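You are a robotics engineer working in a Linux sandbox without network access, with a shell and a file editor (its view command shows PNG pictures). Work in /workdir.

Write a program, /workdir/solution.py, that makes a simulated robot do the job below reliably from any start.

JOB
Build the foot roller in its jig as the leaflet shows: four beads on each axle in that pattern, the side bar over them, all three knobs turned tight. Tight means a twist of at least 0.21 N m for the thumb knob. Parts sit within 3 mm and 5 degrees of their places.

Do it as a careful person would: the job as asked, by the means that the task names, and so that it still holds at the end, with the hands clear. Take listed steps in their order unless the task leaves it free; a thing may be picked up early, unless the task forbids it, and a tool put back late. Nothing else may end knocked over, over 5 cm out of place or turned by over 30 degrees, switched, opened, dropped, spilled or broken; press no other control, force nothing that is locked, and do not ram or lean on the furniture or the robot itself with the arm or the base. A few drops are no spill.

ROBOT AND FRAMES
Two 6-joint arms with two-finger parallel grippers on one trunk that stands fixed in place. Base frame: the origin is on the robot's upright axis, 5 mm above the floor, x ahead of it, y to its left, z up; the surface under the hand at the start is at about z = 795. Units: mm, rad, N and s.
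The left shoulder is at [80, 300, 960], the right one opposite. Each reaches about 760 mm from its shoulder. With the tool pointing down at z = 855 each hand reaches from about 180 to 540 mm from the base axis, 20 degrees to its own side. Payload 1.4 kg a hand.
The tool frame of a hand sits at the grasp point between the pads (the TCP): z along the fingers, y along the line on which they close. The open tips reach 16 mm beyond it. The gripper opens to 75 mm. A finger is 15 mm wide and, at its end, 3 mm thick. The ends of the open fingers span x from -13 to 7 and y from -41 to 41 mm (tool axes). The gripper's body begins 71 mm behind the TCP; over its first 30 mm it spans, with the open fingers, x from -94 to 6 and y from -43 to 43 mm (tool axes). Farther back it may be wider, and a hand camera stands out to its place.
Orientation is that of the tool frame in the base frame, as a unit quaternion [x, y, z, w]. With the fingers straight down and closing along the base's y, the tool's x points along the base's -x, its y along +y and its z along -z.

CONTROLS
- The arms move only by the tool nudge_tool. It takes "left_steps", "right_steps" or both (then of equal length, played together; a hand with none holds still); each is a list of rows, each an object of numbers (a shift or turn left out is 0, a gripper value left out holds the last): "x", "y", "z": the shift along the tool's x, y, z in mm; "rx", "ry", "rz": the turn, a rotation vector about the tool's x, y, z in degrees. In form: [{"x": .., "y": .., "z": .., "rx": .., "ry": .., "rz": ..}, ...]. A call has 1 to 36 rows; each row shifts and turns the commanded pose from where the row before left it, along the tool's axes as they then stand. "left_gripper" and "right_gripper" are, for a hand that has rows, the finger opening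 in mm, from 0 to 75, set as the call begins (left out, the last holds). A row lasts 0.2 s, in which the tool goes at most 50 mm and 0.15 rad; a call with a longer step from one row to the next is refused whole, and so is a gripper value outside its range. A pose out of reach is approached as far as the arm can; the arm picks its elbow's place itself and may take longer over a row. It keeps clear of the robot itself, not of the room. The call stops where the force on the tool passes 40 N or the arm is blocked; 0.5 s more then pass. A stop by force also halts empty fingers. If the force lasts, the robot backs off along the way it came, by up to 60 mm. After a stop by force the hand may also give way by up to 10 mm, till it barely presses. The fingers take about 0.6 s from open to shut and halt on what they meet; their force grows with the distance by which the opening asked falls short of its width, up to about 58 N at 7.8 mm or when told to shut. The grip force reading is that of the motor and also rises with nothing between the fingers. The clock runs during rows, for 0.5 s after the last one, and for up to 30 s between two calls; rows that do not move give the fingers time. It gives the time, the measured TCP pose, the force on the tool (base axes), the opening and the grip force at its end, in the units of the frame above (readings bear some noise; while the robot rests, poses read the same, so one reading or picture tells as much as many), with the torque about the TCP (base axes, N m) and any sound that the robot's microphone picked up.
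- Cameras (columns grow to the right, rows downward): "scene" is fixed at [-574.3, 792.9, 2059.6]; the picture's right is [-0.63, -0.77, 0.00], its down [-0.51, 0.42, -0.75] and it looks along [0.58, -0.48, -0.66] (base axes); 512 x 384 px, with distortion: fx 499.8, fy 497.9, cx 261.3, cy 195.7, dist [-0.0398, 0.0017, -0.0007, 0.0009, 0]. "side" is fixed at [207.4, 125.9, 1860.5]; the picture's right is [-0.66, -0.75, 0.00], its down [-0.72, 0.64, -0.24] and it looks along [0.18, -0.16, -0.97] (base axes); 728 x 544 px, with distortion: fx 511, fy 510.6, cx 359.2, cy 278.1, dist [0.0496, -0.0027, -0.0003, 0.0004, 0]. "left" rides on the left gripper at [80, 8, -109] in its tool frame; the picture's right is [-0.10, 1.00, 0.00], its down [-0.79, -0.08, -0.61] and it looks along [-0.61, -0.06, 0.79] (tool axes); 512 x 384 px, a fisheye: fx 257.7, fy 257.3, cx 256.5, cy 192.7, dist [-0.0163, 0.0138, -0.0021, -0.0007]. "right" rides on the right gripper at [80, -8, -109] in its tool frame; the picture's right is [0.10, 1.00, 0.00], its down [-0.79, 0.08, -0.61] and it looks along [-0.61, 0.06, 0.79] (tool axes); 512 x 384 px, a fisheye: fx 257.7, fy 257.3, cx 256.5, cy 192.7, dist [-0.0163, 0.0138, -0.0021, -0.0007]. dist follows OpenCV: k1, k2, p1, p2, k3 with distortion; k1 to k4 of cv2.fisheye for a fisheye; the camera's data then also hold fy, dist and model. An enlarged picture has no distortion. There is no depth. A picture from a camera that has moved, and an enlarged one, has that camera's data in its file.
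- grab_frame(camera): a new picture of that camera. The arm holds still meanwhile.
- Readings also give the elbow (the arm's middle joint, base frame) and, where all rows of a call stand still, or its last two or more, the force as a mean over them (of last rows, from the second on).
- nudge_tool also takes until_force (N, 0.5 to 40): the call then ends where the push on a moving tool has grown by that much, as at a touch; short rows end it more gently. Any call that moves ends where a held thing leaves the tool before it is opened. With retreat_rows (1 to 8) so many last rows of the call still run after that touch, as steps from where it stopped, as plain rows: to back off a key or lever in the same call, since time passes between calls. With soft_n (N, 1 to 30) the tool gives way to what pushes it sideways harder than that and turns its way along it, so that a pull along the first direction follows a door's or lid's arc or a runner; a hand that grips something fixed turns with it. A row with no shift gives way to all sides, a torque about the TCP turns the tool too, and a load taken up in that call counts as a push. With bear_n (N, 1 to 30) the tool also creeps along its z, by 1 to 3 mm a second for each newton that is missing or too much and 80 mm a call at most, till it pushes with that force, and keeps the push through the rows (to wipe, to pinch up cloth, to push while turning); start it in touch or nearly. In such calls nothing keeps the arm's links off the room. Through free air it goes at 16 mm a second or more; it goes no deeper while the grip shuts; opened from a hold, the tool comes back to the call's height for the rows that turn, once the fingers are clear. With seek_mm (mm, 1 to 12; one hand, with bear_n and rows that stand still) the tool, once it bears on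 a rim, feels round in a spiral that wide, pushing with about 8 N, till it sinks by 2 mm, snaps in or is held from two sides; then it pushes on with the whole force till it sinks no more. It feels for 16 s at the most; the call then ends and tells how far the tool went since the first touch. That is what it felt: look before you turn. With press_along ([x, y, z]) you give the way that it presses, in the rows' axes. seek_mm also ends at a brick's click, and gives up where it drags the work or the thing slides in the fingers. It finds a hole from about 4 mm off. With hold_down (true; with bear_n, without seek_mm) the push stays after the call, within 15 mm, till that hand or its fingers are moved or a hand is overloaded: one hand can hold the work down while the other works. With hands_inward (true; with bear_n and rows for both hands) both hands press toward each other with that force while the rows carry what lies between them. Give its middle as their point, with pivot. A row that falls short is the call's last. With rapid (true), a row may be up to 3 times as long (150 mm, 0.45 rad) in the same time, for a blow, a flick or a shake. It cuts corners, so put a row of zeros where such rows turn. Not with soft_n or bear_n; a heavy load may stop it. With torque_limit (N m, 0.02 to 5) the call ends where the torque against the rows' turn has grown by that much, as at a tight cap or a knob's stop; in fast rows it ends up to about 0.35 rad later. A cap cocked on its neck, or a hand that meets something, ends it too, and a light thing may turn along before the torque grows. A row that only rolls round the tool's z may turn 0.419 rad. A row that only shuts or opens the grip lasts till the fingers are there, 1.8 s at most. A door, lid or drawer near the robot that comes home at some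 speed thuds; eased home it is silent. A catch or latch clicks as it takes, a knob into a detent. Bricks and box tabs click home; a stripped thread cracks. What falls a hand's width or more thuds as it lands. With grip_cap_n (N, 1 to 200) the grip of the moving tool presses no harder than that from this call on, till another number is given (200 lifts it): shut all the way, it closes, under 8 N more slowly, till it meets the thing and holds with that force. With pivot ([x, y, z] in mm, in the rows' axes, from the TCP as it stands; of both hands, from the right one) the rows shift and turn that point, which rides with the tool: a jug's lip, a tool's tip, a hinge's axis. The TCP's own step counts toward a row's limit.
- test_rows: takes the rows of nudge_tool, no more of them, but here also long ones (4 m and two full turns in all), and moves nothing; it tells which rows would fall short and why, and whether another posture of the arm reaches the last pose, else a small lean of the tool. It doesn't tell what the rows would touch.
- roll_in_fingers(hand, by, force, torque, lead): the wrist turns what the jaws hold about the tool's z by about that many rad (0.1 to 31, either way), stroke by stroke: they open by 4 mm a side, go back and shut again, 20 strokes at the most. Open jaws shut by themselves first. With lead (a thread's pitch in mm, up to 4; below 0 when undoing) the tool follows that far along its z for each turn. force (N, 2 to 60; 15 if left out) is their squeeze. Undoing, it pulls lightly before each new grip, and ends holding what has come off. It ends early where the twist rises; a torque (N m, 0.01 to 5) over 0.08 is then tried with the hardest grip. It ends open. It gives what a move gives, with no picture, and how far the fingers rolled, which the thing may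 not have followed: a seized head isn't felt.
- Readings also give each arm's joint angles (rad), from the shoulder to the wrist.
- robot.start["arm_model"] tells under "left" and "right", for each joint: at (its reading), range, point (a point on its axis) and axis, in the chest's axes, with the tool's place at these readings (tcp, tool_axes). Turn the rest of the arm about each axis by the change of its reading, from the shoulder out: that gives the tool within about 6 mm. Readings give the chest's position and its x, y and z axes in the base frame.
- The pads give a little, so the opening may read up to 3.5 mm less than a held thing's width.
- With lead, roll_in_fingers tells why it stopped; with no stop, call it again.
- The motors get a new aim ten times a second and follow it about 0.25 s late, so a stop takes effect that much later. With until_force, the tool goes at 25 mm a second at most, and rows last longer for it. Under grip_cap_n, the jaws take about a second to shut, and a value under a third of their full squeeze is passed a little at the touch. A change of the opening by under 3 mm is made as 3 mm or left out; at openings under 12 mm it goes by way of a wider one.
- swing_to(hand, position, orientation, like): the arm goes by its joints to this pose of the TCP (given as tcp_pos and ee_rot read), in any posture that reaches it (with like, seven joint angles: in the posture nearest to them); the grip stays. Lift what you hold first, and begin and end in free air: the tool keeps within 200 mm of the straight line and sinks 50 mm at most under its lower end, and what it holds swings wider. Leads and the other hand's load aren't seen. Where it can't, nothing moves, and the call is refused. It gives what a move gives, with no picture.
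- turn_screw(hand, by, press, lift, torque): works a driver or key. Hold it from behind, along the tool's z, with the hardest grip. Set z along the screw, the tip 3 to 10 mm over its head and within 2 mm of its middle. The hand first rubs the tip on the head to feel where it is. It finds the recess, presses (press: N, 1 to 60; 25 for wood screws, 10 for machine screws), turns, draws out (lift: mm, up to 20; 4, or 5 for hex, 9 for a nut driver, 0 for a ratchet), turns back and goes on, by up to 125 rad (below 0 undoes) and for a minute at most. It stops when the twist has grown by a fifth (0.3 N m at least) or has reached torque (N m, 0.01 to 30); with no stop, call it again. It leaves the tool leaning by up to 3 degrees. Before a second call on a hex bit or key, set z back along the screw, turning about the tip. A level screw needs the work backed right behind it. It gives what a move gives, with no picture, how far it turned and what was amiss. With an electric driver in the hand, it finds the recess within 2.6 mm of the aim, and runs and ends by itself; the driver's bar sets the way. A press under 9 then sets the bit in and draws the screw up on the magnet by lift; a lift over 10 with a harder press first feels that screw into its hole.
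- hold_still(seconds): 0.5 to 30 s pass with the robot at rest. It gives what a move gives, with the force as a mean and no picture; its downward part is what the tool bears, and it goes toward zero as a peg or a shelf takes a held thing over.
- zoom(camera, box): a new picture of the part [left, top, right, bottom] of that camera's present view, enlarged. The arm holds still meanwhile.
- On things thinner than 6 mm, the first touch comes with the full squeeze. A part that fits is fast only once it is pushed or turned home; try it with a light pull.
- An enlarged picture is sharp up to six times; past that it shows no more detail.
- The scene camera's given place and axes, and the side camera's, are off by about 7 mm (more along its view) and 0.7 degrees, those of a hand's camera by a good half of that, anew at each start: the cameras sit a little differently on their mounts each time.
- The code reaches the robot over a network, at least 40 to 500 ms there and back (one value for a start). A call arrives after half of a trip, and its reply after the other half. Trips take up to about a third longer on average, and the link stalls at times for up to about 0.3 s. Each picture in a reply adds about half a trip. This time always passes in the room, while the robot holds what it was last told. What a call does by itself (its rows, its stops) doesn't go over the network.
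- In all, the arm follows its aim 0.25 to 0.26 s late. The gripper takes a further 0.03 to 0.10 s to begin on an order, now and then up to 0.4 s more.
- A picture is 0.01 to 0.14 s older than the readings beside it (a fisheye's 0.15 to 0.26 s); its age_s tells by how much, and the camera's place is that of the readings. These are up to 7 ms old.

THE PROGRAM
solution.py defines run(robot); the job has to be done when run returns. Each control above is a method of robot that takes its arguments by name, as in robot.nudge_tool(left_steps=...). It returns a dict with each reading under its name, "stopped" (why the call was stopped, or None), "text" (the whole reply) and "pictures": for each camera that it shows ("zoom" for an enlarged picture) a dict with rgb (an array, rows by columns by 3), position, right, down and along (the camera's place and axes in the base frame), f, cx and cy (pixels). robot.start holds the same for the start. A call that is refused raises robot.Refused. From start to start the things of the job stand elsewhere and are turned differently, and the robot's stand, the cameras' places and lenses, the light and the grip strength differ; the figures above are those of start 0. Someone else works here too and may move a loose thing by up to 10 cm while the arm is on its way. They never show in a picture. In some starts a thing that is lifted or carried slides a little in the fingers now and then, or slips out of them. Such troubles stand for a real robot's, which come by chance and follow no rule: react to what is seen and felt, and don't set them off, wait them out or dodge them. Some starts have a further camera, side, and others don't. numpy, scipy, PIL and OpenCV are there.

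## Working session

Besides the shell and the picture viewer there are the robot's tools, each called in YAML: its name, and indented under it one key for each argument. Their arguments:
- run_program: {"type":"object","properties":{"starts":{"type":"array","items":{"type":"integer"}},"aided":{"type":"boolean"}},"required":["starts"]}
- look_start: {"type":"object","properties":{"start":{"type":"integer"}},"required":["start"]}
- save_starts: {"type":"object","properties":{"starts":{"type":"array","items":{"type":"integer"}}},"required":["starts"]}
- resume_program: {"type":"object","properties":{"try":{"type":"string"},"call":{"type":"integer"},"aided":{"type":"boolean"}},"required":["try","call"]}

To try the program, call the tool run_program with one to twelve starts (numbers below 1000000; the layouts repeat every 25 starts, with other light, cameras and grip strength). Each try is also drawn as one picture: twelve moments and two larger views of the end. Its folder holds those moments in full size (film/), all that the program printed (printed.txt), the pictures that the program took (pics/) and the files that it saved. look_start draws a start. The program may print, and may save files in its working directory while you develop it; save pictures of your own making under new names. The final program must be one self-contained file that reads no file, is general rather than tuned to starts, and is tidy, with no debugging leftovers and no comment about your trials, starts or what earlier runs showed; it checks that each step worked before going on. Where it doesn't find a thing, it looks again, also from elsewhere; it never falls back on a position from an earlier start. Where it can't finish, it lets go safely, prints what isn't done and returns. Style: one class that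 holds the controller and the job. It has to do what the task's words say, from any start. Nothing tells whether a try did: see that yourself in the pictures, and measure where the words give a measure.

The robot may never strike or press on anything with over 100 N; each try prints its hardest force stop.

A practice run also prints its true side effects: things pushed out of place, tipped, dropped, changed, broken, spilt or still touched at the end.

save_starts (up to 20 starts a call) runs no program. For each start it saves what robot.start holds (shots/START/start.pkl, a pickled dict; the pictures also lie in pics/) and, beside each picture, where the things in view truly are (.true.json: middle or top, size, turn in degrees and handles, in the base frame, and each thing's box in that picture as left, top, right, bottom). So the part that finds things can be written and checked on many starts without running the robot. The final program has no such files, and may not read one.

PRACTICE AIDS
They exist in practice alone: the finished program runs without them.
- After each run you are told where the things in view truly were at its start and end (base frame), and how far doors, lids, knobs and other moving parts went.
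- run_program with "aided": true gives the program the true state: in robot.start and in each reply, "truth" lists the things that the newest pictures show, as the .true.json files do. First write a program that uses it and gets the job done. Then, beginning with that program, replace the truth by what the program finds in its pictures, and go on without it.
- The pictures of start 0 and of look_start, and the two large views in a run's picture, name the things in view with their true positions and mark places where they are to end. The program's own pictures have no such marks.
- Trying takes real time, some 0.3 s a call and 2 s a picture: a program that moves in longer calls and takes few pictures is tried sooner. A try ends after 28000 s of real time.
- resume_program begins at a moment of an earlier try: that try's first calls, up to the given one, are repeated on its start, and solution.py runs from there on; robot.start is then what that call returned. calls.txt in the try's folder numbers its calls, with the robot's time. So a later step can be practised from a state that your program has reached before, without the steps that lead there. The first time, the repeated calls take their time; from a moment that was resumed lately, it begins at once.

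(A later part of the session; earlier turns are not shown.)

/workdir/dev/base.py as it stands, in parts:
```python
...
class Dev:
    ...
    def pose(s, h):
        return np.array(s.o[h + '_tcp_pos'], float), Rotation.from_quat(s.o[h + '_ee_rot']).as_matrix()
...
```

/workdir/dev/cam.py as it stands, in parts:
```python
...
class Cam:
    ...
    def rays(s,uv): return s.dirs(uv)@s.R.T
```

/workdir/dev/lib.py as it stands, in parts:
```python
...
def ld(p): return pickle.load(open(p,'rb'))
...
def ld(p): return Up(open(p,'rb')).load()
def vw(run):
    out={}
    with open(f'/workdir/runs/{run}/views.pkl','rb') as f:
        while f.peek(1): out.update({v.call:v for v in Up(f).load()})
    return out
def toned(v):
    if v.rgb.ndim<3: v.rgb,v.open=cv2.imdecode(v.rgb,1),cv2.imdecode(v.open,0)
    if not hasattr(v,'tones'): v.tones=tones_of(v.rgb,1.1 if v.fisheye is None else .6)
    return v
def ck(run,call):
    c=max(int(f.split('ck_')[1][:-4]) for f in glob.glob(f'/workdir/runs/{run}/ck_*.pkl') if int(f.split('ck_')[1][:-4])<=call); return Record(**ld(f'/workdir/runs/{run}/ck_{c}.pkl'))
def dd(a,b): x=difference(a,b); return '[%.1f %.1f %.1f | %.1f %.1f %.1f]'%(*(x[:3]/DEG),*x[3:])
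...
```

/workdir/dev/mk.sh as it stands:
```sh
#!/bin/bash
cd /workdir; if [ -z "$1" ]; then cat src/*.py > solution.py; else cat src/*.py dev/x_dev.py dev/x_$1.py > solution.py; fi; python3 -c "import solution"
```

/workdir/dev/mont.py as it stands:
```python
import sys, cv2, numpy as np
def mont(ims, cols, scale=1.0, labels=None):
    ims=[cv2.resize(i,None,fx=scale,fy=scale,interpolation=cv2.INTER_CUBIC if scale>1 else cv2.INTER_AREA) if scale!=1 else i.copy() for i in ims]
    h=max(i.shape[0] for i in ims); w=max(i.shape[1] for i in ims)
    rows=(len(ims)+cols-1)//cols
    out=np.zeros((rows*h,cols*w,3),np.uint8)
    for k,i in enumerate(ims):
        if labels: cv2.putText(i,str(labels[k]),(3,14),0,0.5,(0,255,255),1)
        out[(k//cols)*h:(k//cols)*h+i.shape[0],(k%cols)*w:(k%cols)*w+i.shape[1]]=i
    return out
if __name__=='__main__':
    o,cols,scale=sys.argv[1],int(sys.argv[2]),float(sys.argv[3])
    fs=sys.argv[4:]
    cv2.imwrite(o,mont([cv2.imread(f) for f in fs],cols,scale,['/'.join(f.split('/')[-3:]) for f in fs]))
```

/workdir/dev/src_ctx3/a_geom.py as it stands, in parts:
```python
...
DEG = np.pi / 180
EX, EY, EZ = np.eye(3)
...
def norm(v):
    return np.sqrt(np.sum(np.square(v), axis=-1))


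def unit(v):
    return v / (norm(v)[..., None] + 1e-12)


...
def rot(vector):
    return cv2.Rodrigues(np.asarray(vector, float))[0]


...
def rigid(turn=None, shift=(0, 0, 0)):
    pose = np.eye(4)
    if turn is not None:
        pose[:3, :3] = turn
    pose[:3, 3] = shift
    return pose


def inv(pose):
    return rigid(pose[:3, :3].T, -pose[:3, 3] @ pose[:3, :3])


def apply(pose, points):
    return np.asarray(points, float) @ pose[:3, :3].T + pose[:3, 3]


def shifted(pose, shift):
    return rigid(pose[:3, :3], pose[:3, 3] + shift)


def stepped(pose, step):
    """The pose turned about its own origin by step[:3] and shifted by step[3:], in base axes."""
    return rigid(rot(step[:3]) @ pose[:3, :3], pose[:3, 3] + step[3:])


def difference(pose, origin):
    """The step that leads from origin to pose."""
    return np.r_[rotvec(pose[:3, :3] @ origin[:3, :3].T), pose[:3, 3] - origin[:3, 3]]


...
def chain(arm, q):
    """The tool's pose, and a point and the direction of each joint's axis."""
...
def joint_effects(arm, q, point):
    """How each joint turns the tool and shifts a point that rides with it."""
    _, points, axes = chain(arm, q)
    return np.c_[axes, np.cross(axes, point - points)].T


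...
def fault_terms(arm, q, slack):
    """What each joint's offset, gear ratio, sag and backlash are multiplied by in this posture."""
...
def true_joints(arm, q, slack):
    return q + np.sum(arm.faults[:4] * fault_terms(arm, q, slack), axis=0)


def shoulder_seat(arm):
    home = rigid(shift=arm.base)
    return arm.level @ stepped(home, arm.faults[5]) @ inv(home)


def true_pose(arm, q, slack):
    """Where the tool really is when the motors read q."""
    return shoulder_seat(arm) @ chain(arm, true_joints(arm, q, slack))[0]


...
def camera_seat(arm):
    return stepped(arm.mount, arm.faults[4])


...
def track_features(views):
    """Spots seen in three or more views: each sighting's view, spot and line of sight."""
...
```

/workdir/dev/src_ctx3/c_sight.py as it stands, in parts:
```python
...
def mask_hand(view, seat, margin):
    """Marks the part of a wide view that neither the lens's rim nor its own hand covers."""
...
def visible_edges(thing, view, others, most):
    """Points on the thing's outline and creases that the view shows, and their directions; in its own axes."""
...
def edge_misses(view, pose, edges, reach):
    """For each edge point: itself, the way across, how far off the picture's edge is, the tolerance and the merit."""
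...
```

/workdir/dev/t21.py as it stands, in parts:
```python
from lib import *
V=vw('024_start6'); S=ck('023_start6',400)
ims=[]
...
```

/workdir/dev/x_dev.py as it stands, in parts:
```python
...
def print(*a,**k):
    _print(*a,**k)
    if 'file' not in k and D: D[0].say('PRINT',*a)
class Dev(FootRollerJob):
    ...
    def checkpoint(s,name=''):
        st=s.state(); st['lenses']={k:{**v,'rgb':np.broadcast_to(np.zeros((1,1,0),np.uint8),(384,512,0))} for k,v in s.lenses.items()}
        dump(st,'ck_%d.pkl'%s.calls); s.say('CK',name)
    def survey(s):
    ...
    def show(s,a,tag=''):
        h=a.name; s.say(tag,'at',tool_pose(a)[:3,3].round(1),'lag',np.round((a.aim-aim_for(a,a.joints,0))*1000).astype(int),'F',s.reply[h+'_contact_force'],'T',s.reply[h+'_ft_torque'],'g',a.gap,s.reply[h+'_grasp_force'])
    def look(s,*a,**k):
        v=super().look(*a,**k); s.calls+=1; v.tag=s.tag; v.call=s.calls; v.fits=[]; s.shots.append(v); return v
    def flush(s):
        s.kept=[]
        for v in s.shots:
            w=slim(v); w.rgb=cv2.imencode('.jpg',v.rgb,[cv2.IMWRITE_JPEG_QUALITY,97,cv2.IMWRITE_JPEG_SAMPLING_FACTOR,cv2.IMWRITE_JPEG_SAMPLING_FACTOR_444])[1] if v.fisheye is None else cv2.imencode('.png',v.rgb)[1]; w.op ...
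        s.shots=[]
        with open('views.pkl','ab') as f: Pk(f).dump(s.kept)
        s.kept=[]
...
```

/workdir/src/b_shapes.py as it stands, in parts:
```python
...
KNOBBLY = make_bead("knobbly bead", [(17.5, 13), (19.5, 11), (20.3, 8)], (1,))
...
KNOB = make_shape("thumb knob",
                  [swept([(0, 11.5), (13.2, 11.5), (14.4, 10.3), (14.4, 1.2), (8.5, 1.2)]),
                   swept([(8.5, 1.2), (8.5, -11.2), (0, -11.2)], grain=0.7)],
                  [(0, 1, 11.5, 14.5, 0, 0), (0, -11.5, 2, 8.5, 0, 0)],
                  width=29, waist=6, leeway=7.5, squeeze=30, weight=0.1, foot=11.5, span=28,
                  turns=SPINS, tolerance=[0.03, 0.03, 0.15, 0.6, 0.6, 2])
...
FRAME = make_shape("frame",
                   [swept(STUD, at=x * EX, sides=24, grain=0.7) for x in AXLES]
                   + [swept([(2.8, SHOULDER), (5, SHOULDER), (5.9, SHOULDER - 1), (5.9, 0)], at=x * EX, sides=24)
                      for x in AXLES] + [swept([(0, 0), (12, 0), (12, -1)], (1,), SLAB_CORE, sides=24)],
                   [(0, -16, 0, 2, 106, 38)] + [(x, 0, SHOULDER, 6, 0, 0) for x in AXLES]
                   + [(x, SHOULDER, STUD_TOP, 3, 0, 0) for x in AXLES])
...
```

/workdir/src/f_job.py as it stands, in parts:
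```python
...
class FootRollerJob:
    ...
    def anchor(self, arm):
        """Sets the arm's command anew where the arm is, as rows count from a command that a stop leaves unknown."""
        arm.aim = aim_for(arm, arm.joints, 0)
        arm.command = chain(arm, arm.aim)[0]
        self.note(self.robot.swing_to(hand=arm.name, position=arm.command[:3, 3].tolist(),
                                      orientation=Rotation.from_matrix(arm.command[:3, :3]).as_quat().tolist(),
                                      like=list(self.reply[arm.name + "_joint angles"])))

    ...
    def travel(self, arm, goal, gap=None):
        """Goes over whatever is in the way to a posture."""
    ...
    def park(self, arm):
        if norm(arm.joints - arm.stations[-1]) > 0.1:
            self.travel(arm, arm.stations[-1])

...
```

View /workdir/v/a.png

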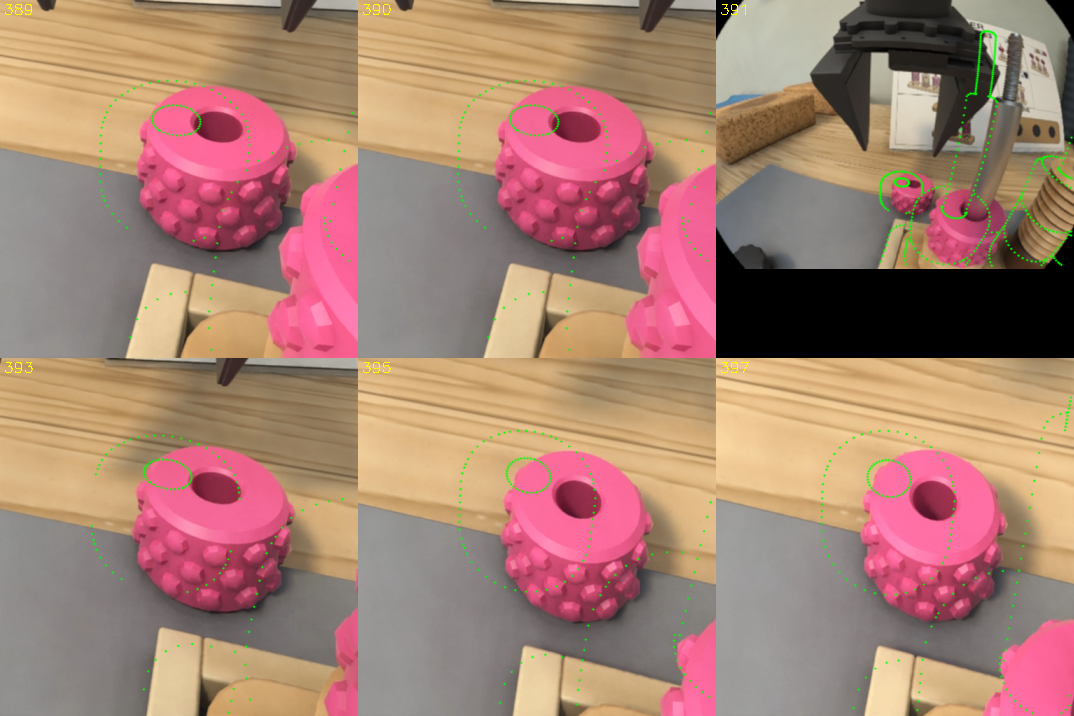

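```bash
cd /workdir/dev; cat > t24.py <<'E'
from lib import *
run=sys.argv[1]; V=vw(run); S=ck(run,100)
for v in list(V.values())[:34]:
    a=S.arms[v.hand=='right']
    if v.hand=='right': print(v.call,(v.joints/DEG).round(),dd(v.pose,true_pose(a,v.joints,v.slack)@camera_seat(a)))
R=[]
for v in V.values():
    if len(v.fits)>1 and v.hand=='right':
        f=[t for t in v.fits if t.shape is FRAME][0]; p=v.fits[0].pose[:3,3]
        R.append(np.r_[v.call,(v.joints/DEG).round(),apply(f.pose@inv(S.frame.pose),p)-p])
print(np.array(R)[::4].round(1))
E
python3 t24.py 023_start6
```

```text
38 [-23.  24.  85.  81.   1.  -3.] [-0.0 -0.1 -0.2 | 0.5 -0.7 -0.3]
40 [-16.  14. 105.  71. -12.  53.] [-0.0 0.1 -0.0 | -0.2 0.6 -0.1]
42 [-10.  41.  63.  76.  -0.  51.] [-0.1 0.1 0.1 | -0.4 0.3 0.1]
44 [-4. 36. 71. 59. -0. -3.] [-0.1 0.1 -0.1 | 0.2 0.3 -0.0]
46 [  1.  41.  61.  77.  -0. -83.] [0.1 -0.0 -0.0 | -0.8 -0.1 0.1]
48 [  5.  37.  71.  78.   8. -54.] [0.0 0.0 0.0 | 0.4 -0.0 0.6]
50 [  0.  18. 100.  77.   1.  -1.] [0.1 -0.1 0.1 | 0.3 0.1 -0.1]
52 [ 39.  17. 100.  72.   6. -39.] [-0.0 -0.0 -0.2 | -0.3 0.0 0.0]
54 [29. 18. 95. 76. -3. 17.] [0.1 -0.1 0.1 | 0.1 0.3 -0.4]
56 [40. 22. 85. 73. -1. 40.] [-0.0 0.1 0.0 | -0.3 0.5 0.0]
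58 [ 35.  -5. 109.  37.  -0.   1.] [0.0 -0.0 0.0 | -0.4 -0.2 0.2]
60 [36. 27. 64. 56. 32. 40.] [0.1 0.0 -0.0 | 0.1 -0.5 -0.1]
62 [ 14.  26.  65.  63. -38. -51.] [0.0 -0.0 0.1 | 0.3 -0.6 -0.0]
64 [23. 17. 67. 56.  5.  6.] [0.1 -0.0 -0.0 | 0.4 0.0 0.1]
66 [ 9. 35. 54. 63.  2.  4.] [0.0 0.0 -0.1 | -0.0 -0.4 -0.0]
68 [17.  8. 92. 60.  1.  2.] [0.0 -0.0 0.0 | 0.0 0.2 -0.3]
70 [-14.  -5. 107.  62. -13. -42.] [-0.1 0.1 0.1 | 0.0 0.1 0.1]
[[ 83.   29.   14.   96.   32.   15.   10.   -0.2  -1.3   0.9]
 [ 99.   29.   15.   93.   35.   15.    9.    0.3  -0.1   0.4]
 [124.   12.   11.  111.   20.  -19.  -25.   -0.    0.    0. ]
 [149.   28.  -17.  144.    0.  -26.  -23.   -0.5  -0.2   0.8]
 [176.   29.   16.   98.   29.   16.    8.   -0.2   0.1   0.6]
 [201.   13.    8.  104.   28.  -16.  -24.    0.5  -0.6   0.3]
 [218.   13.   13.   94.   39.  -18.  -27.   -0.4   0.3   0.3]
 [313.   27.   41.   53.   68.  -19.  -45.    0.6   0.1  -1.2]
 [338.   24.   25.   74.   54.   -7.  -18.    0.5  -1.    0.7]
 [356.   23.   28.   70.   58.   -7.  -19.   -0.2  -0.2   0.8]
 [380.   12.   12.  108.   23.  -19.  -26.    0.4   0.3   0.1]
 [478.  -14.   -6.  108.   63.  -14.  -42.   -0.3  -0.3   1.6]
 [624.  -17.   -6.  111.   60.  -14.  -43.    0.9  -0.5   1.8]
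 [766.  -14.   -5.  107.   63.  -14.  -42.   -0.4  -0.7   1.4]]
```

```bash
cd /workdir/dev; cat > t25.py <<'E'
from lib import *
V=vw('024_start6'); S=ck('023_start6',400); a=S.arms[1]
T=[S.frame]+S.built+[t for t in S.things if t.shape is KNOBBLY or t.shape is KNOB]
for c in (391,389,397):
    v=toned(V[c]); 
    if c==391: mask_hand(v,camera_seat(a),2.5)
    P0=v.pose.copy(); v.hands=[]; v.pose=shifted(P0,[0,9,0])
    for reach in (5,4,3,3,2,2,1.5,1,1):
        rows=[];ms=[];ws=[]
        for t in T:
            e=visible_edges(t,v,T,300)
            if len(e[0])<5: continue
            p,ac,m,w,me=edge_misses(v,t.pose,e,reach); rows.append(np.c_[np.cross(p-v.pose[:3,3],ac),ac]); ms.append(m); ws.append(me/w**2/(1+(m/w/2)**2))
        A,m,w=map(np.concatenate,(rows,ms,ws)); st=np.linalg.solve(A.T*w@A+np.diag([1e3]*3+[.01]*3),A.T*w@m); v.pose=stepped(v.pose,-st)
    print(c,dd(v.pose,P0),(v.joints/DEG).round(1),(true_joints(a,v.joints,v.slack)-v.joints)*1000)
    J=joint_effects(a,v.joints,(chain(a,v.joints)[0]@a.mount)[:3,3]); print(np.linalg.lstsq(J*np.c_[[150,150,150,1,1,1]],difference(v.pose,P0)*[150,150,150,1,1,1])[0]*1000)
E
python3 t25.py
```

```text
391 [0.1 0.4 0.9 | 2.2 9.1 0.2] [32.9 59.5 38.  58.8 14.3 18.8] [  7.85   5.28  -8.86 -50.12 -22.14 104.24]
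[  13.33   72.97 -138.6    70.82   -5.99    0.95]
389 [1.1 1.2 1.4 | 2.4 6.0 2.7] [32.9 59.5 38.  58.8 14.3 18.8] [  7.85   5.28  -8.86 -50.12 -22.14 104.24]
[   5.58   64.52 -130.25   70.76  -32.46   -7.38]
397 [3.7 -3.1 5.3 | -5.0 -11.6 -7.9] [34.1 60.3 19.  75.5 14.8 19.9] [  9.43   5.55  -9.08 -50.33 -21.07 104.32]
[   -3.88 -1004.45  2029.31 -1125.27   -61.72   -79.54]
```

```bash
cd /workdir/dev; cat > x_g.py <<'E'
def main(d):
    R=d.R; d.park(d.L)
    for q in [(33,59,39,59,15,19),(33,45,39,59,15,19),(33,35,50,59,15,19),(33,25,65,59,15,19),(33,25,65,59,0,0),(33,25,65,59,15,0),(33,25,65,59,15,19),(36,25,65,59,15,19),(33,25,65,59,15,19),(33,45,39,75,15,19),(38,45,39,75,15,19),(33,45,39,75,15,19),(10,45,39,75,15,19),(0,55,39,65,15,19)]:
        d.travel(R,np.array(q)*DEG,0); d.show(R); d.look(R)
E
./mk.sh g
```

```text
(no output)
```

resume_program:
  try: "023_start6"
  call: 386
  aided: true

```text
start 6: the program ran to its end; ended at 768 s after 29 calls; force stops 0; side effects: none; picture: runs/025_start6/film.png
truly, at the start (base frame, mm): grooved roller bead middle [356.0, -307.0, 828.0], turned 160.0 degrees; knobbly roller bead middle [558.0, -151.0, 824.0], turned 142.0 degrees; knobbly roller bead middle [397.0, -383.0, 828.0], turned -3.0 degrees; grooved roller bead middle [562.0, 138.0, 826.0], turned -14.0 degrees; smooth roller bead middle [271.0, 202.0, 824.0], turned 82.0 degrees; grooved roller bead middle [355.0, -484.0, 819.0], turned -80.0 degrees; grooved roller bead middle [251.0, 127.0, 819.0], turned -92.0 degrees; smooth roller bead middle [264.0, -412.0, 825.0], turned 176.0 degrees; grooved roller bead middle [554.0, -288.0, 824.0], turned -86.0 degrees; knobbly roller bead middle [603.0, -373.0, 819.0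], turned 135.0 degrees; knobbly roller bead middle [543.0, -17.0, 828.0], turned -28.0 degrees; grooved roller bead middle [455.0, 250.0, 819.0], turned 86.0 degrees; roller side bar middle [371.0, -107.0, 831.0], turned -92.0 degrees; thumb knob middle [313.0, 1.0, 827.0], turned -135.0 degrees; thumb knob middle [422.0, 75.0, 827.0], turned -114.0 degrees; thumb knob middle [368.0, 27.0, 827.0], turned -18.0 degrees
truly, at the end (base frame, mm): grooved roller bead middle [469.0, -110.0, 870.0], turned 174.0 degrees; knobbly roller bead middle [467.0, -171.0, 896.0], turned 155.0 degrees; knobbly roller bead middle [466.0, -170.0, 870.0], turned 54.0 degrees; grooved roller bead middle [471.0, -50.0, 844.0], turned -38.0 degrees; smooth roller bead middle [271.0, 202.0, 824.0], turned 82.0 degrees; grooved roller bead middle [469.0, -110.0, 896.0], turned -9.0 degrees; grooved roller bead middle [251.0, 127.0, 819.0], turned -92.0 degrees; smooth roller bead middle [469.0, -111.0, 844.0], turned -76.0 degrees; grooved roller bead middle [466.0, -171.0, 844.0], turned -51.0 degrees; knobbly roller bead middle [471.0, -50.0, 870.0], turned -153.0 degrees; knobbly roller bead middle [543.0, -17.0, 828.0], turned -28.0 degrees; grooved roller bead middle [455.0, 250.0, 819.0], turned 86.0 degrees; roller side bar middle [371.0, -107.0, 831.0], turned -92.0 degrees; thumb knob middle [313.0, 1.0, 827.0], turned -135.0 degrees; thumb knob middle [422.0, 75.0, 827.0], turned -114.0 degrees; thumb knob middle [368.0, 27.0, 827.0], turned -18.0 degrees
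```

```bash
cd /workdir/dev; cat > t26.py <<'E'
from lib import *
from scipy.optimize import least_squares
S=ck('023_start6',400); a=S.arms[1]
A=[toned(v) for v in list(vw('023_start6').values())[:34]]; B=[toned(v) for v in vw('025_start6').values()]
for v in B: mask_hand(v,camera_seat(a),2.5)
seen,spot,lines=track_features(A+B)
P=np.array([v.pose for v in A+B])[seen]; rays=np.einsum('nij,nj->ni',P[:,:3,:3],lines); ac=np.eye(3)-rays[:,:,None]*rays[:,None]
X={}
for k in np.unique(spot[seen>=34]):
    m=(spot==k)&(seen<34)
    if m.sum()>=3:
        M=ac[m].sum(0); x=np.linalg.solve(M+1e-9*np.eye(3),(ac[m]@P[m,:3,3:]).sum(0))[:,0]
        if norm(unit(x-P[m,:3,3])-rays[m]).max()<.004 and np.linalg.eigvalsh(M)[0]>.05: X[k]=x
L=[l for l in open('/workdir/runs/025_start6/log.txt') if ' at ' in l]
for i,v in enumerate(B):
    m=np.flatnonzero((seen==34+i)&np.isin(spot,list(X))); x=np.array([X[k] for k in spot[m]])
    if len(m)<8: print(i,len(m)); continue
    f=lambda s:(unit(apply(inv(stepped(v.pose,s)),x))-lines[m]).ravel()
    r=least_squares(f,np.zeros(6),loss='soft_l1',f_scale=.002,x_scale=[.003]*3+[1]*3)
    print((v.joints/DEG).round(),len(m),dd(stepped(v.pose,r.x),v.pose),'%.4f'%np.median(abs(r.fun)),L[i].split('lag')[1].split('F')[0])
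E
python3 t26.py
```

```text
[33. 59. 39. 59. 15. 19.] 77 [0.0 0.3 0.9 | 2.1 8.9 0.6] 0.0006  [-6 23  0  5  6  9] 
[33. 44. 39. 58. 15. 19.] 189 [0.1 0.1 0.8 | 1.9 7.3 -0.4] 0.0005  [ -9 -13   5  18   9  12] 
[33. 34. 51. 58. 15. 19.] 187 [0.1 0.1 0.5 | -1.2 1.5 1.0] 0.0004  [-11   1 -11  26   7   9] 
[33. 25. 65. 59. 15. 19.] 164 [0.1 0.2 0.3 | -0.6 1.9 1.4] 0.0004  [-10 -12  13  11  11   8] 
[33. 25. 65. 59.  0.  0.] 233 [-0.1 0.3 0.1 | -0.9 2.5 2.9] 0.0004  [-10  22   4 -10 -12 -12] 
[33. 25. 65. 59. 15.  0.] 207 [0.0 0.2 0.1 | -0.6 2.3 1.6] 0.0004  [ -9  12  11 -11   9  -4] 
[33. 25. 65. 59. 15. 19.] 172 [0.1 0.1 0.1 | -0.2 0.6 1.2] 0.0004  [-5 14  8 -8 -4 11] 
[36. 25. 65. 59. 15. 19.] 195 [0.1 0.1 0.0 | -0.2 1.0 1.0] 0.0004  [ 0 14  7 -6 -1  5] 
[33. 25. 65. 59. 15. 19.] 170 [0.1 0.2 -0.0 | 0.4 0.5 1.3] 0.0004  [-5 17  6 -5 -3  5] 
[33. 46. 39. 75. 15. 19.] 142 [-0.0 0.2 0.4 | 4.3 5.2 0.2] 0.0005  [  4  10 -13  16  -6   0] 
[38. 45. 39. 75. 15. 19.] 163 [0.1 0.3 0.8 | 1.5 6.5 1.0] 0.0004  [-1 26 -7  5 -2  2] 
[33. 45. 39. 75. 15. 19.] 143 [0.1 0.2 0.3 | 4.5 4.5 0.5] 0.0005  [ 2 23  3  0 -3  0] 
[10. 45. 37. 75. 15. 19.] 169 [0.1 0.3 0.3 | 6.5 5.2 -0.1] 0.0004  [ 2 -6 32 -7 -9 -7] 
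[-0. 56. 38. 66. 15. 19.] 66 [0.1 0.5 0.4 | 6.3 7.2 0.7] 0.0008  [  0  15  26 -28  -8  -7] 
```

```bash
cd /workdir/dev; cat >> t26.py <<'E'
    Tt=inv(shoulder_seat(a))@stepped(v.pose,r.x)@inv(camera_seat(a)); Tr=chain(a,v.joints)[0]; Tm=chain(a,true_joints(a,v.joints,v.slack))[0]
    Y=rigid(rot(-EZ*v.joints[0]))
    print('     true-read',dd(Y@Tt,Y@Tr),' model-read',dd(Y@Tm,Y@Tr), fault_terms(a,v.joints,v.slack)[2])
E
python3 t26.py | grep true-; python3 -c "
from lib import *
S=ck('023_start6',400); a=S.arms[1]; print(a.lengths,a.bend/DEG,a.tip,a.limits.T/DEG,a.base); print(S.arms[0].lengths,S.arms[0].bend/DEG)"
```

```text
     true-read [3.8 -4.3 -3.4 | 22.8 20.5 2.4]  model-read [3.6 -4.5 -4.3 | 15.6 12.3 2.3] [ 0.   12.4   5.4   0.61 -0.16  0.  ]
     true-read [4.9 -4.4 -2.4 | 20.0 19.1 5.8]  model-read [4.7 -4.4 -3.2 | 13.7 12.3 6.2] [ 0.   11.16  5.47  0.97 -0.14  0.  ]
     true-read [4.7 -4.4 -3.0 | 14.4 14.7 7.6]  model-read [4.5 -4.5 -3.4 | 14.1 11.6 6.8] [ 0.   10.    5.49  0.93 -0.14  0.  ]
     true-read [4.3 -4.5 -3.5 | 15.9 14.5 7.3]  model-read [4.1 -4.6 -3.7 | 15.2 11.8 6.4] [ 0.    8.85  5.48  0.8  -0.15  0.  ]
     true-read [4.2 -2.8 -4.0 | 13.2 14.7 9.0]  model-read [4.2 -3.1 -4.0 | 12.8 12.0 6.9] [ 0.    8.9   5.49  0.82 -0.    0.  ]
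     true-read [4.4 -4.6 -3.6 | 14.9 15.4 6.2]  model-read [4.3 -4.7 -3.7 | 14.1 12.9 4.9] [ 0.    8.88  5.48  0.8  -0.15  0.  ]
     true-read [4.2 -4.6 -3.5 | 15.2 13.9 7.3]  model-read [4.1 -4.6 -3.6 | 15.0 13.1 6.4] [ 0.    8.89  5.48  0.81 -0.15  0.  ]
     true-read [4.3 -4.6 -3.8 | 15.4 12.5 7.0]  model-read [4.2 -4.6 -3.8 | 14.9 11.3 6.3] [ 0.    8.88  5.48  0.81 -0.15  0.  ]
     true-read [4.3 -4.5 -3.6 | 15.6 13.5 7.1]  model-read [4.2 -4.6 -3.5 | 15.0 13.2 6.3] [ 0.    8.88  5.48  0.81 -0.15  0.  ]
     true-read [3.5 -4.5 -3.9 | 22.6 16.7 2.2]  model-read [3.4 -4.7 -4.2 | 16.0 13.8 2.4] [ 0.   10.94  5.1   0.54 -0.17  0.  ]
     true-read [3.6 -4.5 -3.7 | 21.7 17.7 3.0]  model-read [3.4 -4.7 -4.5 | 15.9 11.7 2.5] [ 0.   10.85  5.1   0.55 -0.17  0.  ]
     true-read [3.6 -4.5 -3.9 | 22.3 15.9 2.5]  model-read [3.4 -4.7 -4.2 | 16.0 13.7 2.5] [ 0.   10.86  5.09  0.56 -0.17  0.  ]
     true-read [3.6 -4.4 -3.8 | 23.2 18.2 2.1]  model-read [3.5 -4.7 -4.1 | 15.9 13.5 2.8] [ 0.   10.84  5.07  0.58 -0.17  0.  ]
     true-read [3.4 -4.1 -4.0 | 22.0 21.6 1.6]  model-read [3.2 -4.6 -4.4 | 15.7 13.4 1.9] [ 0.   12.    5.28  0.53 -0.17  0.  ]
(np.float64(20.000249998437518), np.float64(263.99395826419965), np.float64(252.28900094930813), np.float64(74.00222815102155)) 13.769478236536674 [ 44.06  -0.01 166.35] [[-143.24  -88.      2.    -88.    -88.   -118.  ]
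 [ 143.24  118.    175.     88.     88.    118.  ]] [  60. -300.  960.]
(np.float64(20.000249998437518), np.float64(264.0397697317584), np.float64(252.21250960251754), np.float64(73.9802418234236)) 13.747318430845434
```

```bash
cd /workdir/dev; cat > t27.py <<'E'
from lib import *
for d in sorted(glob.glob('/workdir/runs/023_*')):
    run=os.path.basename(d); V=vw(run); arms,_,moves=ld(d+'/data.pkl'); S=ck(run,100)
    for a in arms:
        E=[norm((chain(a,true_joints(a,q,np.zeros(6)))[0]-chain(a,q)[0])[:3,3]) for q in a.stations]
        R=[]
        for v in V.values():
            if len(v.fits)>1 and v.hand==a.name:
                f=[t for t in v.fits if t.shape is FRAME][0]; p=v.fits[0].pose[:3,3]
                R.append((v.joints[2]/DEG,norm(apply(f.pose@inv(S.frame.pose),p)-p)))
        R=np.array(R); lo=R[:,0]<50
        res=np.array([difference(v.pose,true_pose(a,v.joints,v.slack)@camera_seat(a)) for v in list(V.values())[:34] if v.hand==a.name])
        print(run[9:],a.name[0],'err',np.percentile(E,[0,50,100]).round(),'res %.1f'%norm(res[:,3:]).max(),'minq2 %.0f'%R[:,0].min(),'n<50',lo.sum(),'corr hi %.1f/%.1f'%(np.median(R[~lo,1]),R[~lo,1].max()),R[lo].round(1).tolist()[:5], S.frame.pose[:2,3].round() if a.side>0 else '')
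E
python3 t27.py
```

```text
1 l err [ 5.  8. 10.] res 1.2 minq2 42 n<50 1 corr hi 1.3/3.9 [[41.7, 1.0]] [477. -28.]
1 r err [21. 24. 27.] res 4.8 minq2 49 n<50 1 corr hi 2.5/4.4 [[48.6, 2.2]] 
12 l err [ 7.  9. 11.] res 1.4 minq2 50 n<50 0 corr hi 1.6/2.6 [] [553.   4.]
12 r err [ 7. 10. 12.] res 0.8 minq2 48 n<50 2 corr hi 1.4/3.0 [[49.7, 1.9], [48.2, 1.7]] 
2 l err [19. 23. 26.] res 2.7 minq2 48 n<50 1 corr hi 2.8/3.9 [[47.8, 3.6]] [460. -88.]
2 r err [ 5.  8. 11.] res 1.1 minq2 44 n<50 3 corr hi 2.4/3.7 [[48.7, 2.5], [48.7, 1.1], [44.1, 1.6]] 
22 l err [3. 5. 5.] res 1.1 minq2 53 n<50 0 corr hi 1.0/3.2 [] [454.  65.]
22 r err [ 7. 11. 15.] res 1.0 minq2 42 n<50 4 corr hi 0.9/2.8 [[46.5, 1.2], [46.5, 1.2], [41.5, 1.4], [41.5, 1.4]] 
23 l err [ 7.  9. 12.] res 1.4 minq2 29 n<50 7 corr hi 1.5/3.2 [[49.9, 1.3], [29.5, 2.5], [29.2, 3.4], [30.3, 3.6], [31.2, 2.8]] [572. -34.]
23 r err [2. 4. 6.] res 0.8 minq2 46 n<50 3 corr hi 1.2/3.5 [[46.6, 1.5], [48.2, 1.3], [45.7, 1.1]] 
3 l err [ 6.  9. 13.] res 1.1 minq2 22 n<50 7 corr hi 1.4/2.4 [[28.7, 1.8], [30.3, 1.5], [42.5, 1.8], [42.8, 0.8], [21.8, 1.8]] [470. -58.]
3 r err [ 4.  6. 10.] res 1.0 minq2 49 n<50 1 corr hi 1.2/2.3 [[49.0, 0.9]] 
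4 l err [2. 5. 8.] res 1.7 minq2 53 n<50 0 corr hi 1.2/3.0 [] [501. -54.]
4 r err [ 5.  7. 10.] res 1.1 minq2 42 n<50 7 corr hi 1.2/3.3 [[46.9, 1.3], [44.8, 0.9], [45.5, 1.0], [48.8, 1.6], [48.8, 1.6]] 
5 l err [ 8. 10. 13.] res 1.3 minq2 27 n<50 9 corr hi 1.5/3.2 [[32.1, 2.5], [30.1, 3.7], [30.1, 2.0], [28.1, 2.2], [30.8, 3.3]] [550. -45.]
5 r err [ 6. 10. 13.] res 0.8 minq2 28 n<50 2 corr hi 1.2/2.7 [[27.7, 3.5], [27.7, 3.4]] 
6 l err [10. 12. 13.] res 1.2 minq2 80 n<50 0 corr hi 1.7/2.6 [] [476. -99.]
6 r err [13. 19. 21.] res 0.9 minq2 47 n<50 1 corr hi 0.9/2.5 [[46.6, 3.8]] 
7 l err [10. 12. 15.] res 1.1 minq2 31 n<50 2 corr hi 1.3/3.0 [[48.6, 1.3], [31.2, 2.3]] [ 518. -114.]
7 r err [5. 8. 9.] res 0.9 minq2 45 n<50 8 corr hi 0.9/2.5 [[48.6, 0.8], [49.9, 0.2], [49.9, 0.6], [45.1, 0.7], [47.4, 0.8]] 
8 l err [ 9. 11. 13.] res 1.4 minq2 32 n<50 3 corr hi 1.3/2.1 [[47.1, 1.2], [49.9, 1.0], [31.6, 1.1]] [431. -11.]
8 r err [3. 6. 8.] res 0.9 minq2 70 n<50 0 corr hi 1.2/2.2 [] 
9 l err [ 9. 13. 14.] res 1.4 minq2 46 n<50 1 corr hi 1.6/2.7 [[45.9, 1.7]] [481. -67.]
9 r err [ 9. 14. 21.] res 0.9 minq2 44 n<50 5 corr hi 1.1/2.9 [[49.9, 2.2], [49.9, 1.7], [44.3, 1.5], [47.7, 1.5], [47.7, 1.6]] 
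```

```bash
cd /workdir/dev; cat > t28.py <<'E'
from lib import *
for run,k in (('023_start1',1),('023_start2',0),('023_start6',1)):
    V=vw(run); S=ck(run,100); a=S.arms[k]; print(run,(a.faults[0]*1000).round(),(a.faults[1]*1000).round(1),(a.faults[2]*1000).round(1),a.faults[4,3:],a.faults[5,3:],S.arms[1-k].faults[5,3:])
    for v in sorted([v for v in list(V.values())[:34] if v.hand==a.name],key=lambda v:v.joints[2])[:: 1 if k and '1' in run[9:] else 2]:
        Tt=inv(shoulder_seat(a))@v.pose@inv(camera_seat(a)); Tr=chain(a,v.joints)[0]; Tm=chain(a,true_joints(a,v.joints,v.slack))[0]; Y=rigid(rot(-EZ*v.joints[0]))
        print((v.joints/DEG).round().astype(int),dd(Y@Tt,Y@Tr),'%.0f'%norm((Tt-Tr)[:3,3]),'res',dd(Y@Tt,Y@Tm))
E
python3 t28.py
```

```text
023_start1 [   2.  -25.    5. -112.   -4.  -49.] [ 5.7  1.4  4.7 -2.8 -0.9 -0.2] [0.  2.6 0.5 6.2 2.5 0. ] [ 1.57 -4.71 -3.36] [-12.05  -2.32   4.87] [10.48  1.68 -2.07]
[ 9 36 52 64  2  4] [-1.4 -5.4 2.2 | 27.8 -3.6 3.2] 28 res [-0.1 0.1 -0.5 | 3.8 -3.8 -1.1]
[  1  41  62  76   0 -83] [0.1 -6.0 2.5 | 29.4 0.2 -4.0] 30 res [-0.0 -0.1 -0.2 | 2.0 -0.8 -0.5]
[-10  40  62  76   0  50] [0.2 -5.8 2.6 | 25.8 -1.0 -6.4] 27 res [-0.0 0.0 -0.1 | 2.0 -0.4 -0.6]
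[36 27 64 56 33 41] [-1.0 -4.1 2.6 | 17.2 3.2 7.2] 19 res [0.0 -0.1 0.1 | -3.0 1.5 0.7]
[ 14  26  65  63 -38 -52] [-1.0 -7.6 2.4 | 21.4 1.1 6.5] 22 res [-0.0 -0.1 0.2 | -1.7 -0.1 -0.0]
[23 16 68 56  5  6] [-1.8 -5.4 2.4 | 18.5 0.5 11.3] 22 res [-0.1 0.0 -0.1 | -1.0 0.4 -0.3]
[  6  37  71  78   7 -54] [0.6 -5.6 2.8 | 25.9 0.3 -7.6] 27 res [0.0 0.0 -0.1 | -0.1 0.1 -0.1]
[-4 37 71 59  0 -3] [-0.5 -5.7 2.7 | 24.2 -2.0 -0.6] 24 res [-0.0 -0.1 0.0 | 0.5 -0.6 0.7]
[-23  23  85  81   1  -3] [0.6 -6.3 2.9 | 23.2 -1.1 -9.8] 25 res [0.1 -0.1 -0.0 | -1.5 0.2 0.4]
[40 21 86 73  0 40] [0.2 -6.0 3.0 | 21.7 0.2 -4.4] 22 res [-0.1 0.0 -0.2 | -1.0 -0.7 0.4]
[16  9 90 61  1  2] [-0.9 -6.0 2.8 | 22.7 -0.4 4.0] 23 res [-0.0 -0.0 0.1 | 0.0 0.6 -0.2]
[29 18 95 76 -3 18] [0.5 -6.5 3.2 | 22.6 0.5 -8.8] 24 res [0.1 -0.1 0.0 | -0.7 0.6 0.5]
[  1  19 100  77   0   0] [0.8 -6.4 3.2 | 23.1 0.7 -10.7] 25 res [0.0 -0.1 0.2 | 0.7 1.7 0.8]
[ 40  17 101  72   6 -39] [0.8 -5.8 2.7 | 24.2 1.5 -8.2] 26 res [0.1 0.1 -0.2 | 0.1 0.7 -0.2]
[-16  14 105  70 -12  53] [0.4 -6.8 2.9 | 19.5 -0.8 -6.9] 21 res [0.0 0.0 0.1 | -0.6 0.7 -0.0]
[-14  -4 107  62 -13 -42] [-0.8 -6.8 2.9 | 24.2 0.2 3.6] 25 res [-0.0 0.2 0.3 | -0.3 1.0 -0.8]
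[ 35  -5 108  37  -1   1] [-1.6 -5.9 2.7 | 18.8 2.3 12.2] 23 res [-0.0 0.0 0.0 | 0.8 0.9 0.4]
023_start2 [ 10.  13. -13. 104.   7. -13.] [ 1.4 -0.1 -3.   0.7 -0.9 -0.4] [ 0.  -0.   1.3  6.7  3.8  0. ] [-1.28  2.61  3.23] [ 8.72  4.55 -3.27] [-9.04 -4.68  3.49]
[-8 35 53 63 -2 -4] [-0.7 6.5 1.0 | -26.4 0.7 -9.7] 28 res [-0.0 0.2 0.0 | -2.5 -1.4 -0.4]
[ 10  40  63  76   1 -50] [-0.6 6.2 1.4 | -23.9 2.3 2.2] 24 res [-0.1 0.1 -0.0 | -1.7 -0.7 0.1]
[-14  26  65  63  38  52] [-0.4 6.8 0.9 | -20.3 1.9 -9.7] 23 res [0.1 -0.1 0.0 | 0.6 -0.6 -0.2]
[-6 37 71 78 -7 54] [-0.5 5.8 1.5 | -21.2 3.1 2.9] 22 res [-0.0 -0.2 0.1 | 1.0 0.7 -0.3]
[-40  22  85  74   1 -40] [-0.4 6.0 1.3 | -20.9 1.5 4.4] 21 res [0.1 0.0 -0.0 | 0.6 -0.1 0.3]
[-17   9  91  61  -1  -3] [-0.6 6.4 1.3 | -22.7 3.0 -3.5] 23 res [-0.0 0.1 0.0 | 0.1 0.7 0.2]
[ 0 19 99 78 -1  1] [-0.1 5.8 1.2 | -18.2 0.0 10.7] 21 res [-0.0 -0.1 -0.1 | -0.2 -0.2 -0.2]
[ 15  14 105  71  12 -54] [-0.1 6.0 1.4 | -17.0 1.9 6.6] 18 res [0.0 -0.1 0.0 | 0.3 0.0 -0.4]
[-35  -4 108  37   0   0] [-0.9 6.5 0.8 | -21.7 0.8 -12.7] 25 res [0.0 -0.0 0.0 | -0.8 0.5 -0.5]
023_start6 [  9.  -5.  -9. -51. -20. 105.] [ 1.4  0.4 -0.7 -1.4 -0.8  0.2] [0.  0.8 0.1 5.4 3.7 0. ] [ 4.41  3.46 -4.79] [-5.81  0.08  1.46] [4.26 0.03 0.02]
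[ 9 35 54 63  2  4] [4.0 -3.3 -4.2 | 13.4 12.7 5.5] 19 res [0.0 0.0 -0.1 | -0.1 -0.5 -0.1]
[-10  41  63  76   0  51] [1.4 -3.3 -5.6 | 18.0 9.4 1.0] 20 res [-0.1 0.1 0.1 | -0.5 0.2 0.1]
[ 14  26  65  63 -38 -51] [3.0 0.5 -3.0 | 6.9 9.7 7.0] 14 res [0.0 -0.0 0.1 | -0.1 -0.4 0.0]
[  5  37  71  78   8 -54] [0.8 -4.2 -5.6 | 12.0 9.1 -2.4] 15 res [0.0 0.0 0.0 | 0.3 -0.0 0.5]
[-23  24  85  81   1  -3] [0.3 -3.7 -5.7 | 16.2 10.4 -3.1] 19 res [0.0 -0.1 -0.2 | 0.9 -0.6 -0.2]
[17  8 92 60  1  2] [3.2 -3.4 -4.8 | 14.5 10.6 5.0] 19 res [0.0 -0.0 0.0 | 0.1 0.3 -0.2]
[ 39  17 100  72   6 -39] [0.5 -4.2 -5.9 | 12.7 9.6 -2.9] 16 res [-0.0 0.0 -0.2 | -0.1 0.0 0.0]
[-16  14 105  71 -12  53] [0.1 -2.3 -5.6 | 18.0 7.5 -0.2] 19 res [-0.0 0.1 -0.0 | -0.6 0.4 -0.1]
[ 35  -5 109  37   0   1] [4.9 -3.1 -3.1 | 11.4 12.8 10.2] 20 res [0.0 -0.0 0.0 | -0.4 0.2 0.2]
```

```bash
cd /workdir/dev; cat > x_g.py <<'E'
Dev.find_parts=lambda s,v:None
find_clutter=lambda *a:np.zeros((0,3))
def main(d):
    d.survey(); d.flush(); d.checkpoint()
    for a in d.arms:
        for q2 in (80,66,58,52,48,44,40,36,32,28,24,20):
            q1=52-.55*(q2-20); q=np.array([-10*a.side,q1,q2,158-q1-q2,0,0])*DEG
            d.travel(a,q,0); d.anchor(a); d.show(a); d.look(a)
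        d.park(a)
E
./mk.sh g
```

```text
(no output)
```

run_program:
  starts: [1,2,6]
  aided: true

```text
start 1: the program ran to its end; ended at 237 s after 144 calls; force stops 0; side effects: none; picture: runs/026_start1/film.png
truly, at the start (base frame, mm): grooved roller bead middle [411.0, -191.0, 830.0], turned -89.0 degrees; knobbly roller bead middle [474.0, 114.0, 830.0], turned -156.0 degrees; knobbly roller bead middle [317.0, -299.0, 830.0], turned -48.0 degrees; grooved roller bead middle [554.0, 191.0, 826.0], turned -168.0 degrees; smooth roller bead middle [487.0, 268.0, 830.0], turned -48.0 degrees; grooved roller bead middle [402.0, -338.0, 826.0], turned -41.0 degrees; grooved roller bead middle [410.0, 284.0, 827.0], turned -68.0 degrees; smooth roller bead middle [499.0, -277.0, 830.0], turned 157.0 degrees; grooved roller bead middle [344.0, -204.0, 830.0], turned 35.0 degrees; knobbly roller bead middle [491.0, -189.0, 830.0], turned -89.0 degrees; knobbly roller bead middle [397.0, 118.0, 830.0], turned -176.0 degrees; grooved roller bead middle [339.0, 218.0, 830.0], turned 65.0 degrees; roller side bar middle [370.0, -27.0, 833.0], turned -89.0 degrees; thumb knob middle [256.0, 48.0, 821.0], turned 75.0 degrees; thumb knob middle [278.0, -118.0, 828.0], turned -151.0 degrees; thumb knob middle [304.0, 132.0, 828.0], turned -37.0 degrees
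truly, at the end (base frame, mm): grooved roller bead middle [411.0, -191.0, 830.0], turned -89.0 degrees; knobbly roller bead middle [474.0, 114.0, 830.0], turned -156.0 degrees; knobbly roller bead middle [375.0, -273.0, 830.0], turned -48.0 degrees; grooved roller bead middle [554.0, 191.0, 826.0], turned -168.0 degrees; smooth roller bead middle [487.0, 268.0, 830.0], turned -48.0 degrees; grooved roller bead middle [402.0, -338.0, 826.0], turned -41.0 degrees; grooved roller bead middle [410.0, 284.0, 827.0], turned -68.0 degrees; smooth roller bead middle [499.0, -277.0, 830.0], turned 157.0 degrees; grooved roller bead middle [344.0, -204.0, 830.0], turned 35.0 degrees; knobbly roller bead middle [491.0, -189.0, 830.0], turned -89.0 degrees; knobbly roller bead middle [397.0, 118.0, 830.0], turned -176.0 degrees; grooved roller bead middle [339.0, 218.0, 830.0], turned 65.0 degrees; roller side bar middle [370.0, -27.0, 833.0], turned -89.0 degrees; thumb knob middle [256.0, 48.0, 821.0], turned 75.0 degrees; thumb knob middle [278.0, -118.0, 828.0], turned -151.0 degrees; thumb knob middle [304.0, 132.0, 828.0], turned -37.0 degrees

start 2: the program ran to its end; ended at 233 s after 144 calls; force stops 0; side effects: none; picture: runs/026_start2/film.png
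truly, at the start (base frame, mm): grooved roller bead middle [392.0, -250.0, 824.0], turned 37.0 degrees; knobbly roller bead middle [350.0, 71.0, 824.0], turned -25.0 degrees; knobbly roller bead middle [298.0, -381.0, 822.0], turned -155.0 degrees; grooved roller bead middle [270.0, 32.0, 824.0], turned -131.0 degrees; smooth roller bead middle [284.0, 214.0, 815.0], turned -11.0 degrees; grooved roller bead middle [428.0, -369.0, 824.0], turned 153.0 degrees; grooved roller bead middle [390.0, 244.0, 815.0], turned 1.0 degrees; smooth roller bead middle [531.0, -350.0, 824.0], turned 81.0 degrees; grooved roller bead middle [285.0, -246.0, 822.0], turned 148.0 degrees; knobbly roller bead middle [436.0, 79.0, 824.0], turned -17.0 degrees; knobbly roller bead middle [307.0, -131.0, 824.0], turned 136.0 degrees; grooved roller bead middle [472.0, 194.0, 824.0], turned 98.0 degrees; roller side bar middle [374.0, -101.0, 827.0], turned -84.0 degrees; thumb knob middle [308.0, -34.0, 823.0], turned 82.0 degrees; thumb knob middle [542.0, 92.0, 814.0], turned -87.0 degrees; thumb knob middle [330.0, -305.0, 823.0], turned -134.0 degrees
truly, at the end (base frame, mm): grooved roller bead middle [392.0, -250.0, 824.0], turned 37.0 degrees; knobbly roller bead middle [350.0, 71.0, 824.0], turned -25.0 degrees; knobbly roller bead middle [298.0, -381.0, 822.0], turned -155.0 degrees; grooved roller bead middle [270.0, 32.0, 824.0], turned -131.0 degrees; smooth roller bead middle [284.0, 214.0, 815.0], turned -11.0 degrees; grooved roller bead middle [428.0, -369.0, 824.0], turned 153.0 degrees; grooved roller bead middle [390.0, 244.0, 815.0], turned 1.0 degrees; smooth roller bead middle [531.0, -350.0, 824.0], turned 81.0 degrees; grooved roller bead middle [285.0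, -246.0, 822.0], turned 148.0 degrees; knobbly roller bead middle [436.0, 79.0, 824.0], turned -17.0 degrees; knobbly roller bead middle [307.0, -131.0, 824.0], turned 136.0 degrees; grooved roller bead middle [472.0, 194.0, 824.0], turned 98.0 degrees; roller side bar middle [374.0, -101.0, 827.0], turned -84.0 degrees; thumb knob middle [308.0, -34.0, 823.0], turned 82.0 degrees; thumb knob middle [542.0, 92.0, 814.0], turned -87.0 degrees; thumb knob middle [330.0, -305.0, 823.0], turned -134.0 degrees

start 6: the program ran to its end; ended at 202 s after 144 calls; force stops 0; side effects: none; picture: runs/026_start6/film.png
truly, at the start (base frame, mm): grooved roller bead middle [356.0, -307.0, 828.0], turned 160.0 degrees; knobbly roller bead middle [558.0, -151.0, 824.0], turned 142.0 degrees; knobbly roller bead middle [397.0, -383.0, 828.0], turned -3.0 degrees; grooved roller bead middle [562.0, 138.0, 826.0], turned -14.0 degrees; smooth roller bead middle [271.0, 202.0, 824.0], turned 82.0 degrees; grooved roller bead middle [355.0, -484.0, 819.0], turned -80.0 degrees; grooved roller bead middle [251.0, 127.0, 819.0], turned -92.0 degrees; smooth roller bead middle [264.0, -412.0, 825.0], turned 176.0 degrees; grooved roller bead middle [554.0, -288.0, 824.0], turned -86.0 degrees; knobbly roller bead middle [603.0, -373.0, 819.0], turned 135.0 degrees; knobbly roller bead middle [543.0, -17.0, 828.0], turned -28.0 degrees; grooved roller bead middle [455.0, 250.0, 819.0], turned 86.0 degrees; roller side bar middle [371.0, -107.0, 831.0], turned -92.0 degrees; thumb knob middle [313.0, 1.0, 827.0], turned -135.0 degrees; thumb knob middle [422.0, 75.0, 827.0], turned -114.0 degrees; thumb knob middle [368.0, 27.0, 827.0], turned -18.0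 degrees
truly, at the end (base frame, mm): grooved roller bead middle [356.0, -307.0, 828.0], turned 160.0 degrees; knobbly roller bead middle [558.0, -151.0, 824.0], turned 142.0 degrees; knobbly roller bead middle [397.0, -383.0, 828.0], turned -3.0 degrees; grooved roller bead middle [562.0, 138.0, 826.0], turned -14.0 degrees; smooth roller bead middle [271.0, 202.0, 824.0], turned 82.0 degrees; grooved roller bead middle [355.0, -484.0, 819.0], turned -80.0 degrees; grooved roller bead middle [251.0, 127.0, 819.0], turned -92.0 degrees; smooth roller bead middle [264.0, -412.0, 825.0], turned 176.0 degrees; grooved roller bead middle [554.0, -288.0, 824.0], turned -86.0 degrees; knobbly roller bead middle [603.0, -373.0, 819.0], turned 135.0 degrees; knobbly roller bead middle [543.0, -17.0, 828.0], turned -28.0 degrees; grooved roller bead middle [455.0, 250.0, 819.0], turned 86.0 degrees; roller side bar middle [371.0, -107.0, 831.0], turned -92.0 degrees; thumb knob middle [313.0, 1.0, 827.0], turned -135.0 degrees; thumb knob middle [422.0, 75.0, 827.0], turned -114.0 degrees; thumb knob middle [368.0, 27.0, 827.0], turned -18.0 degrees
```

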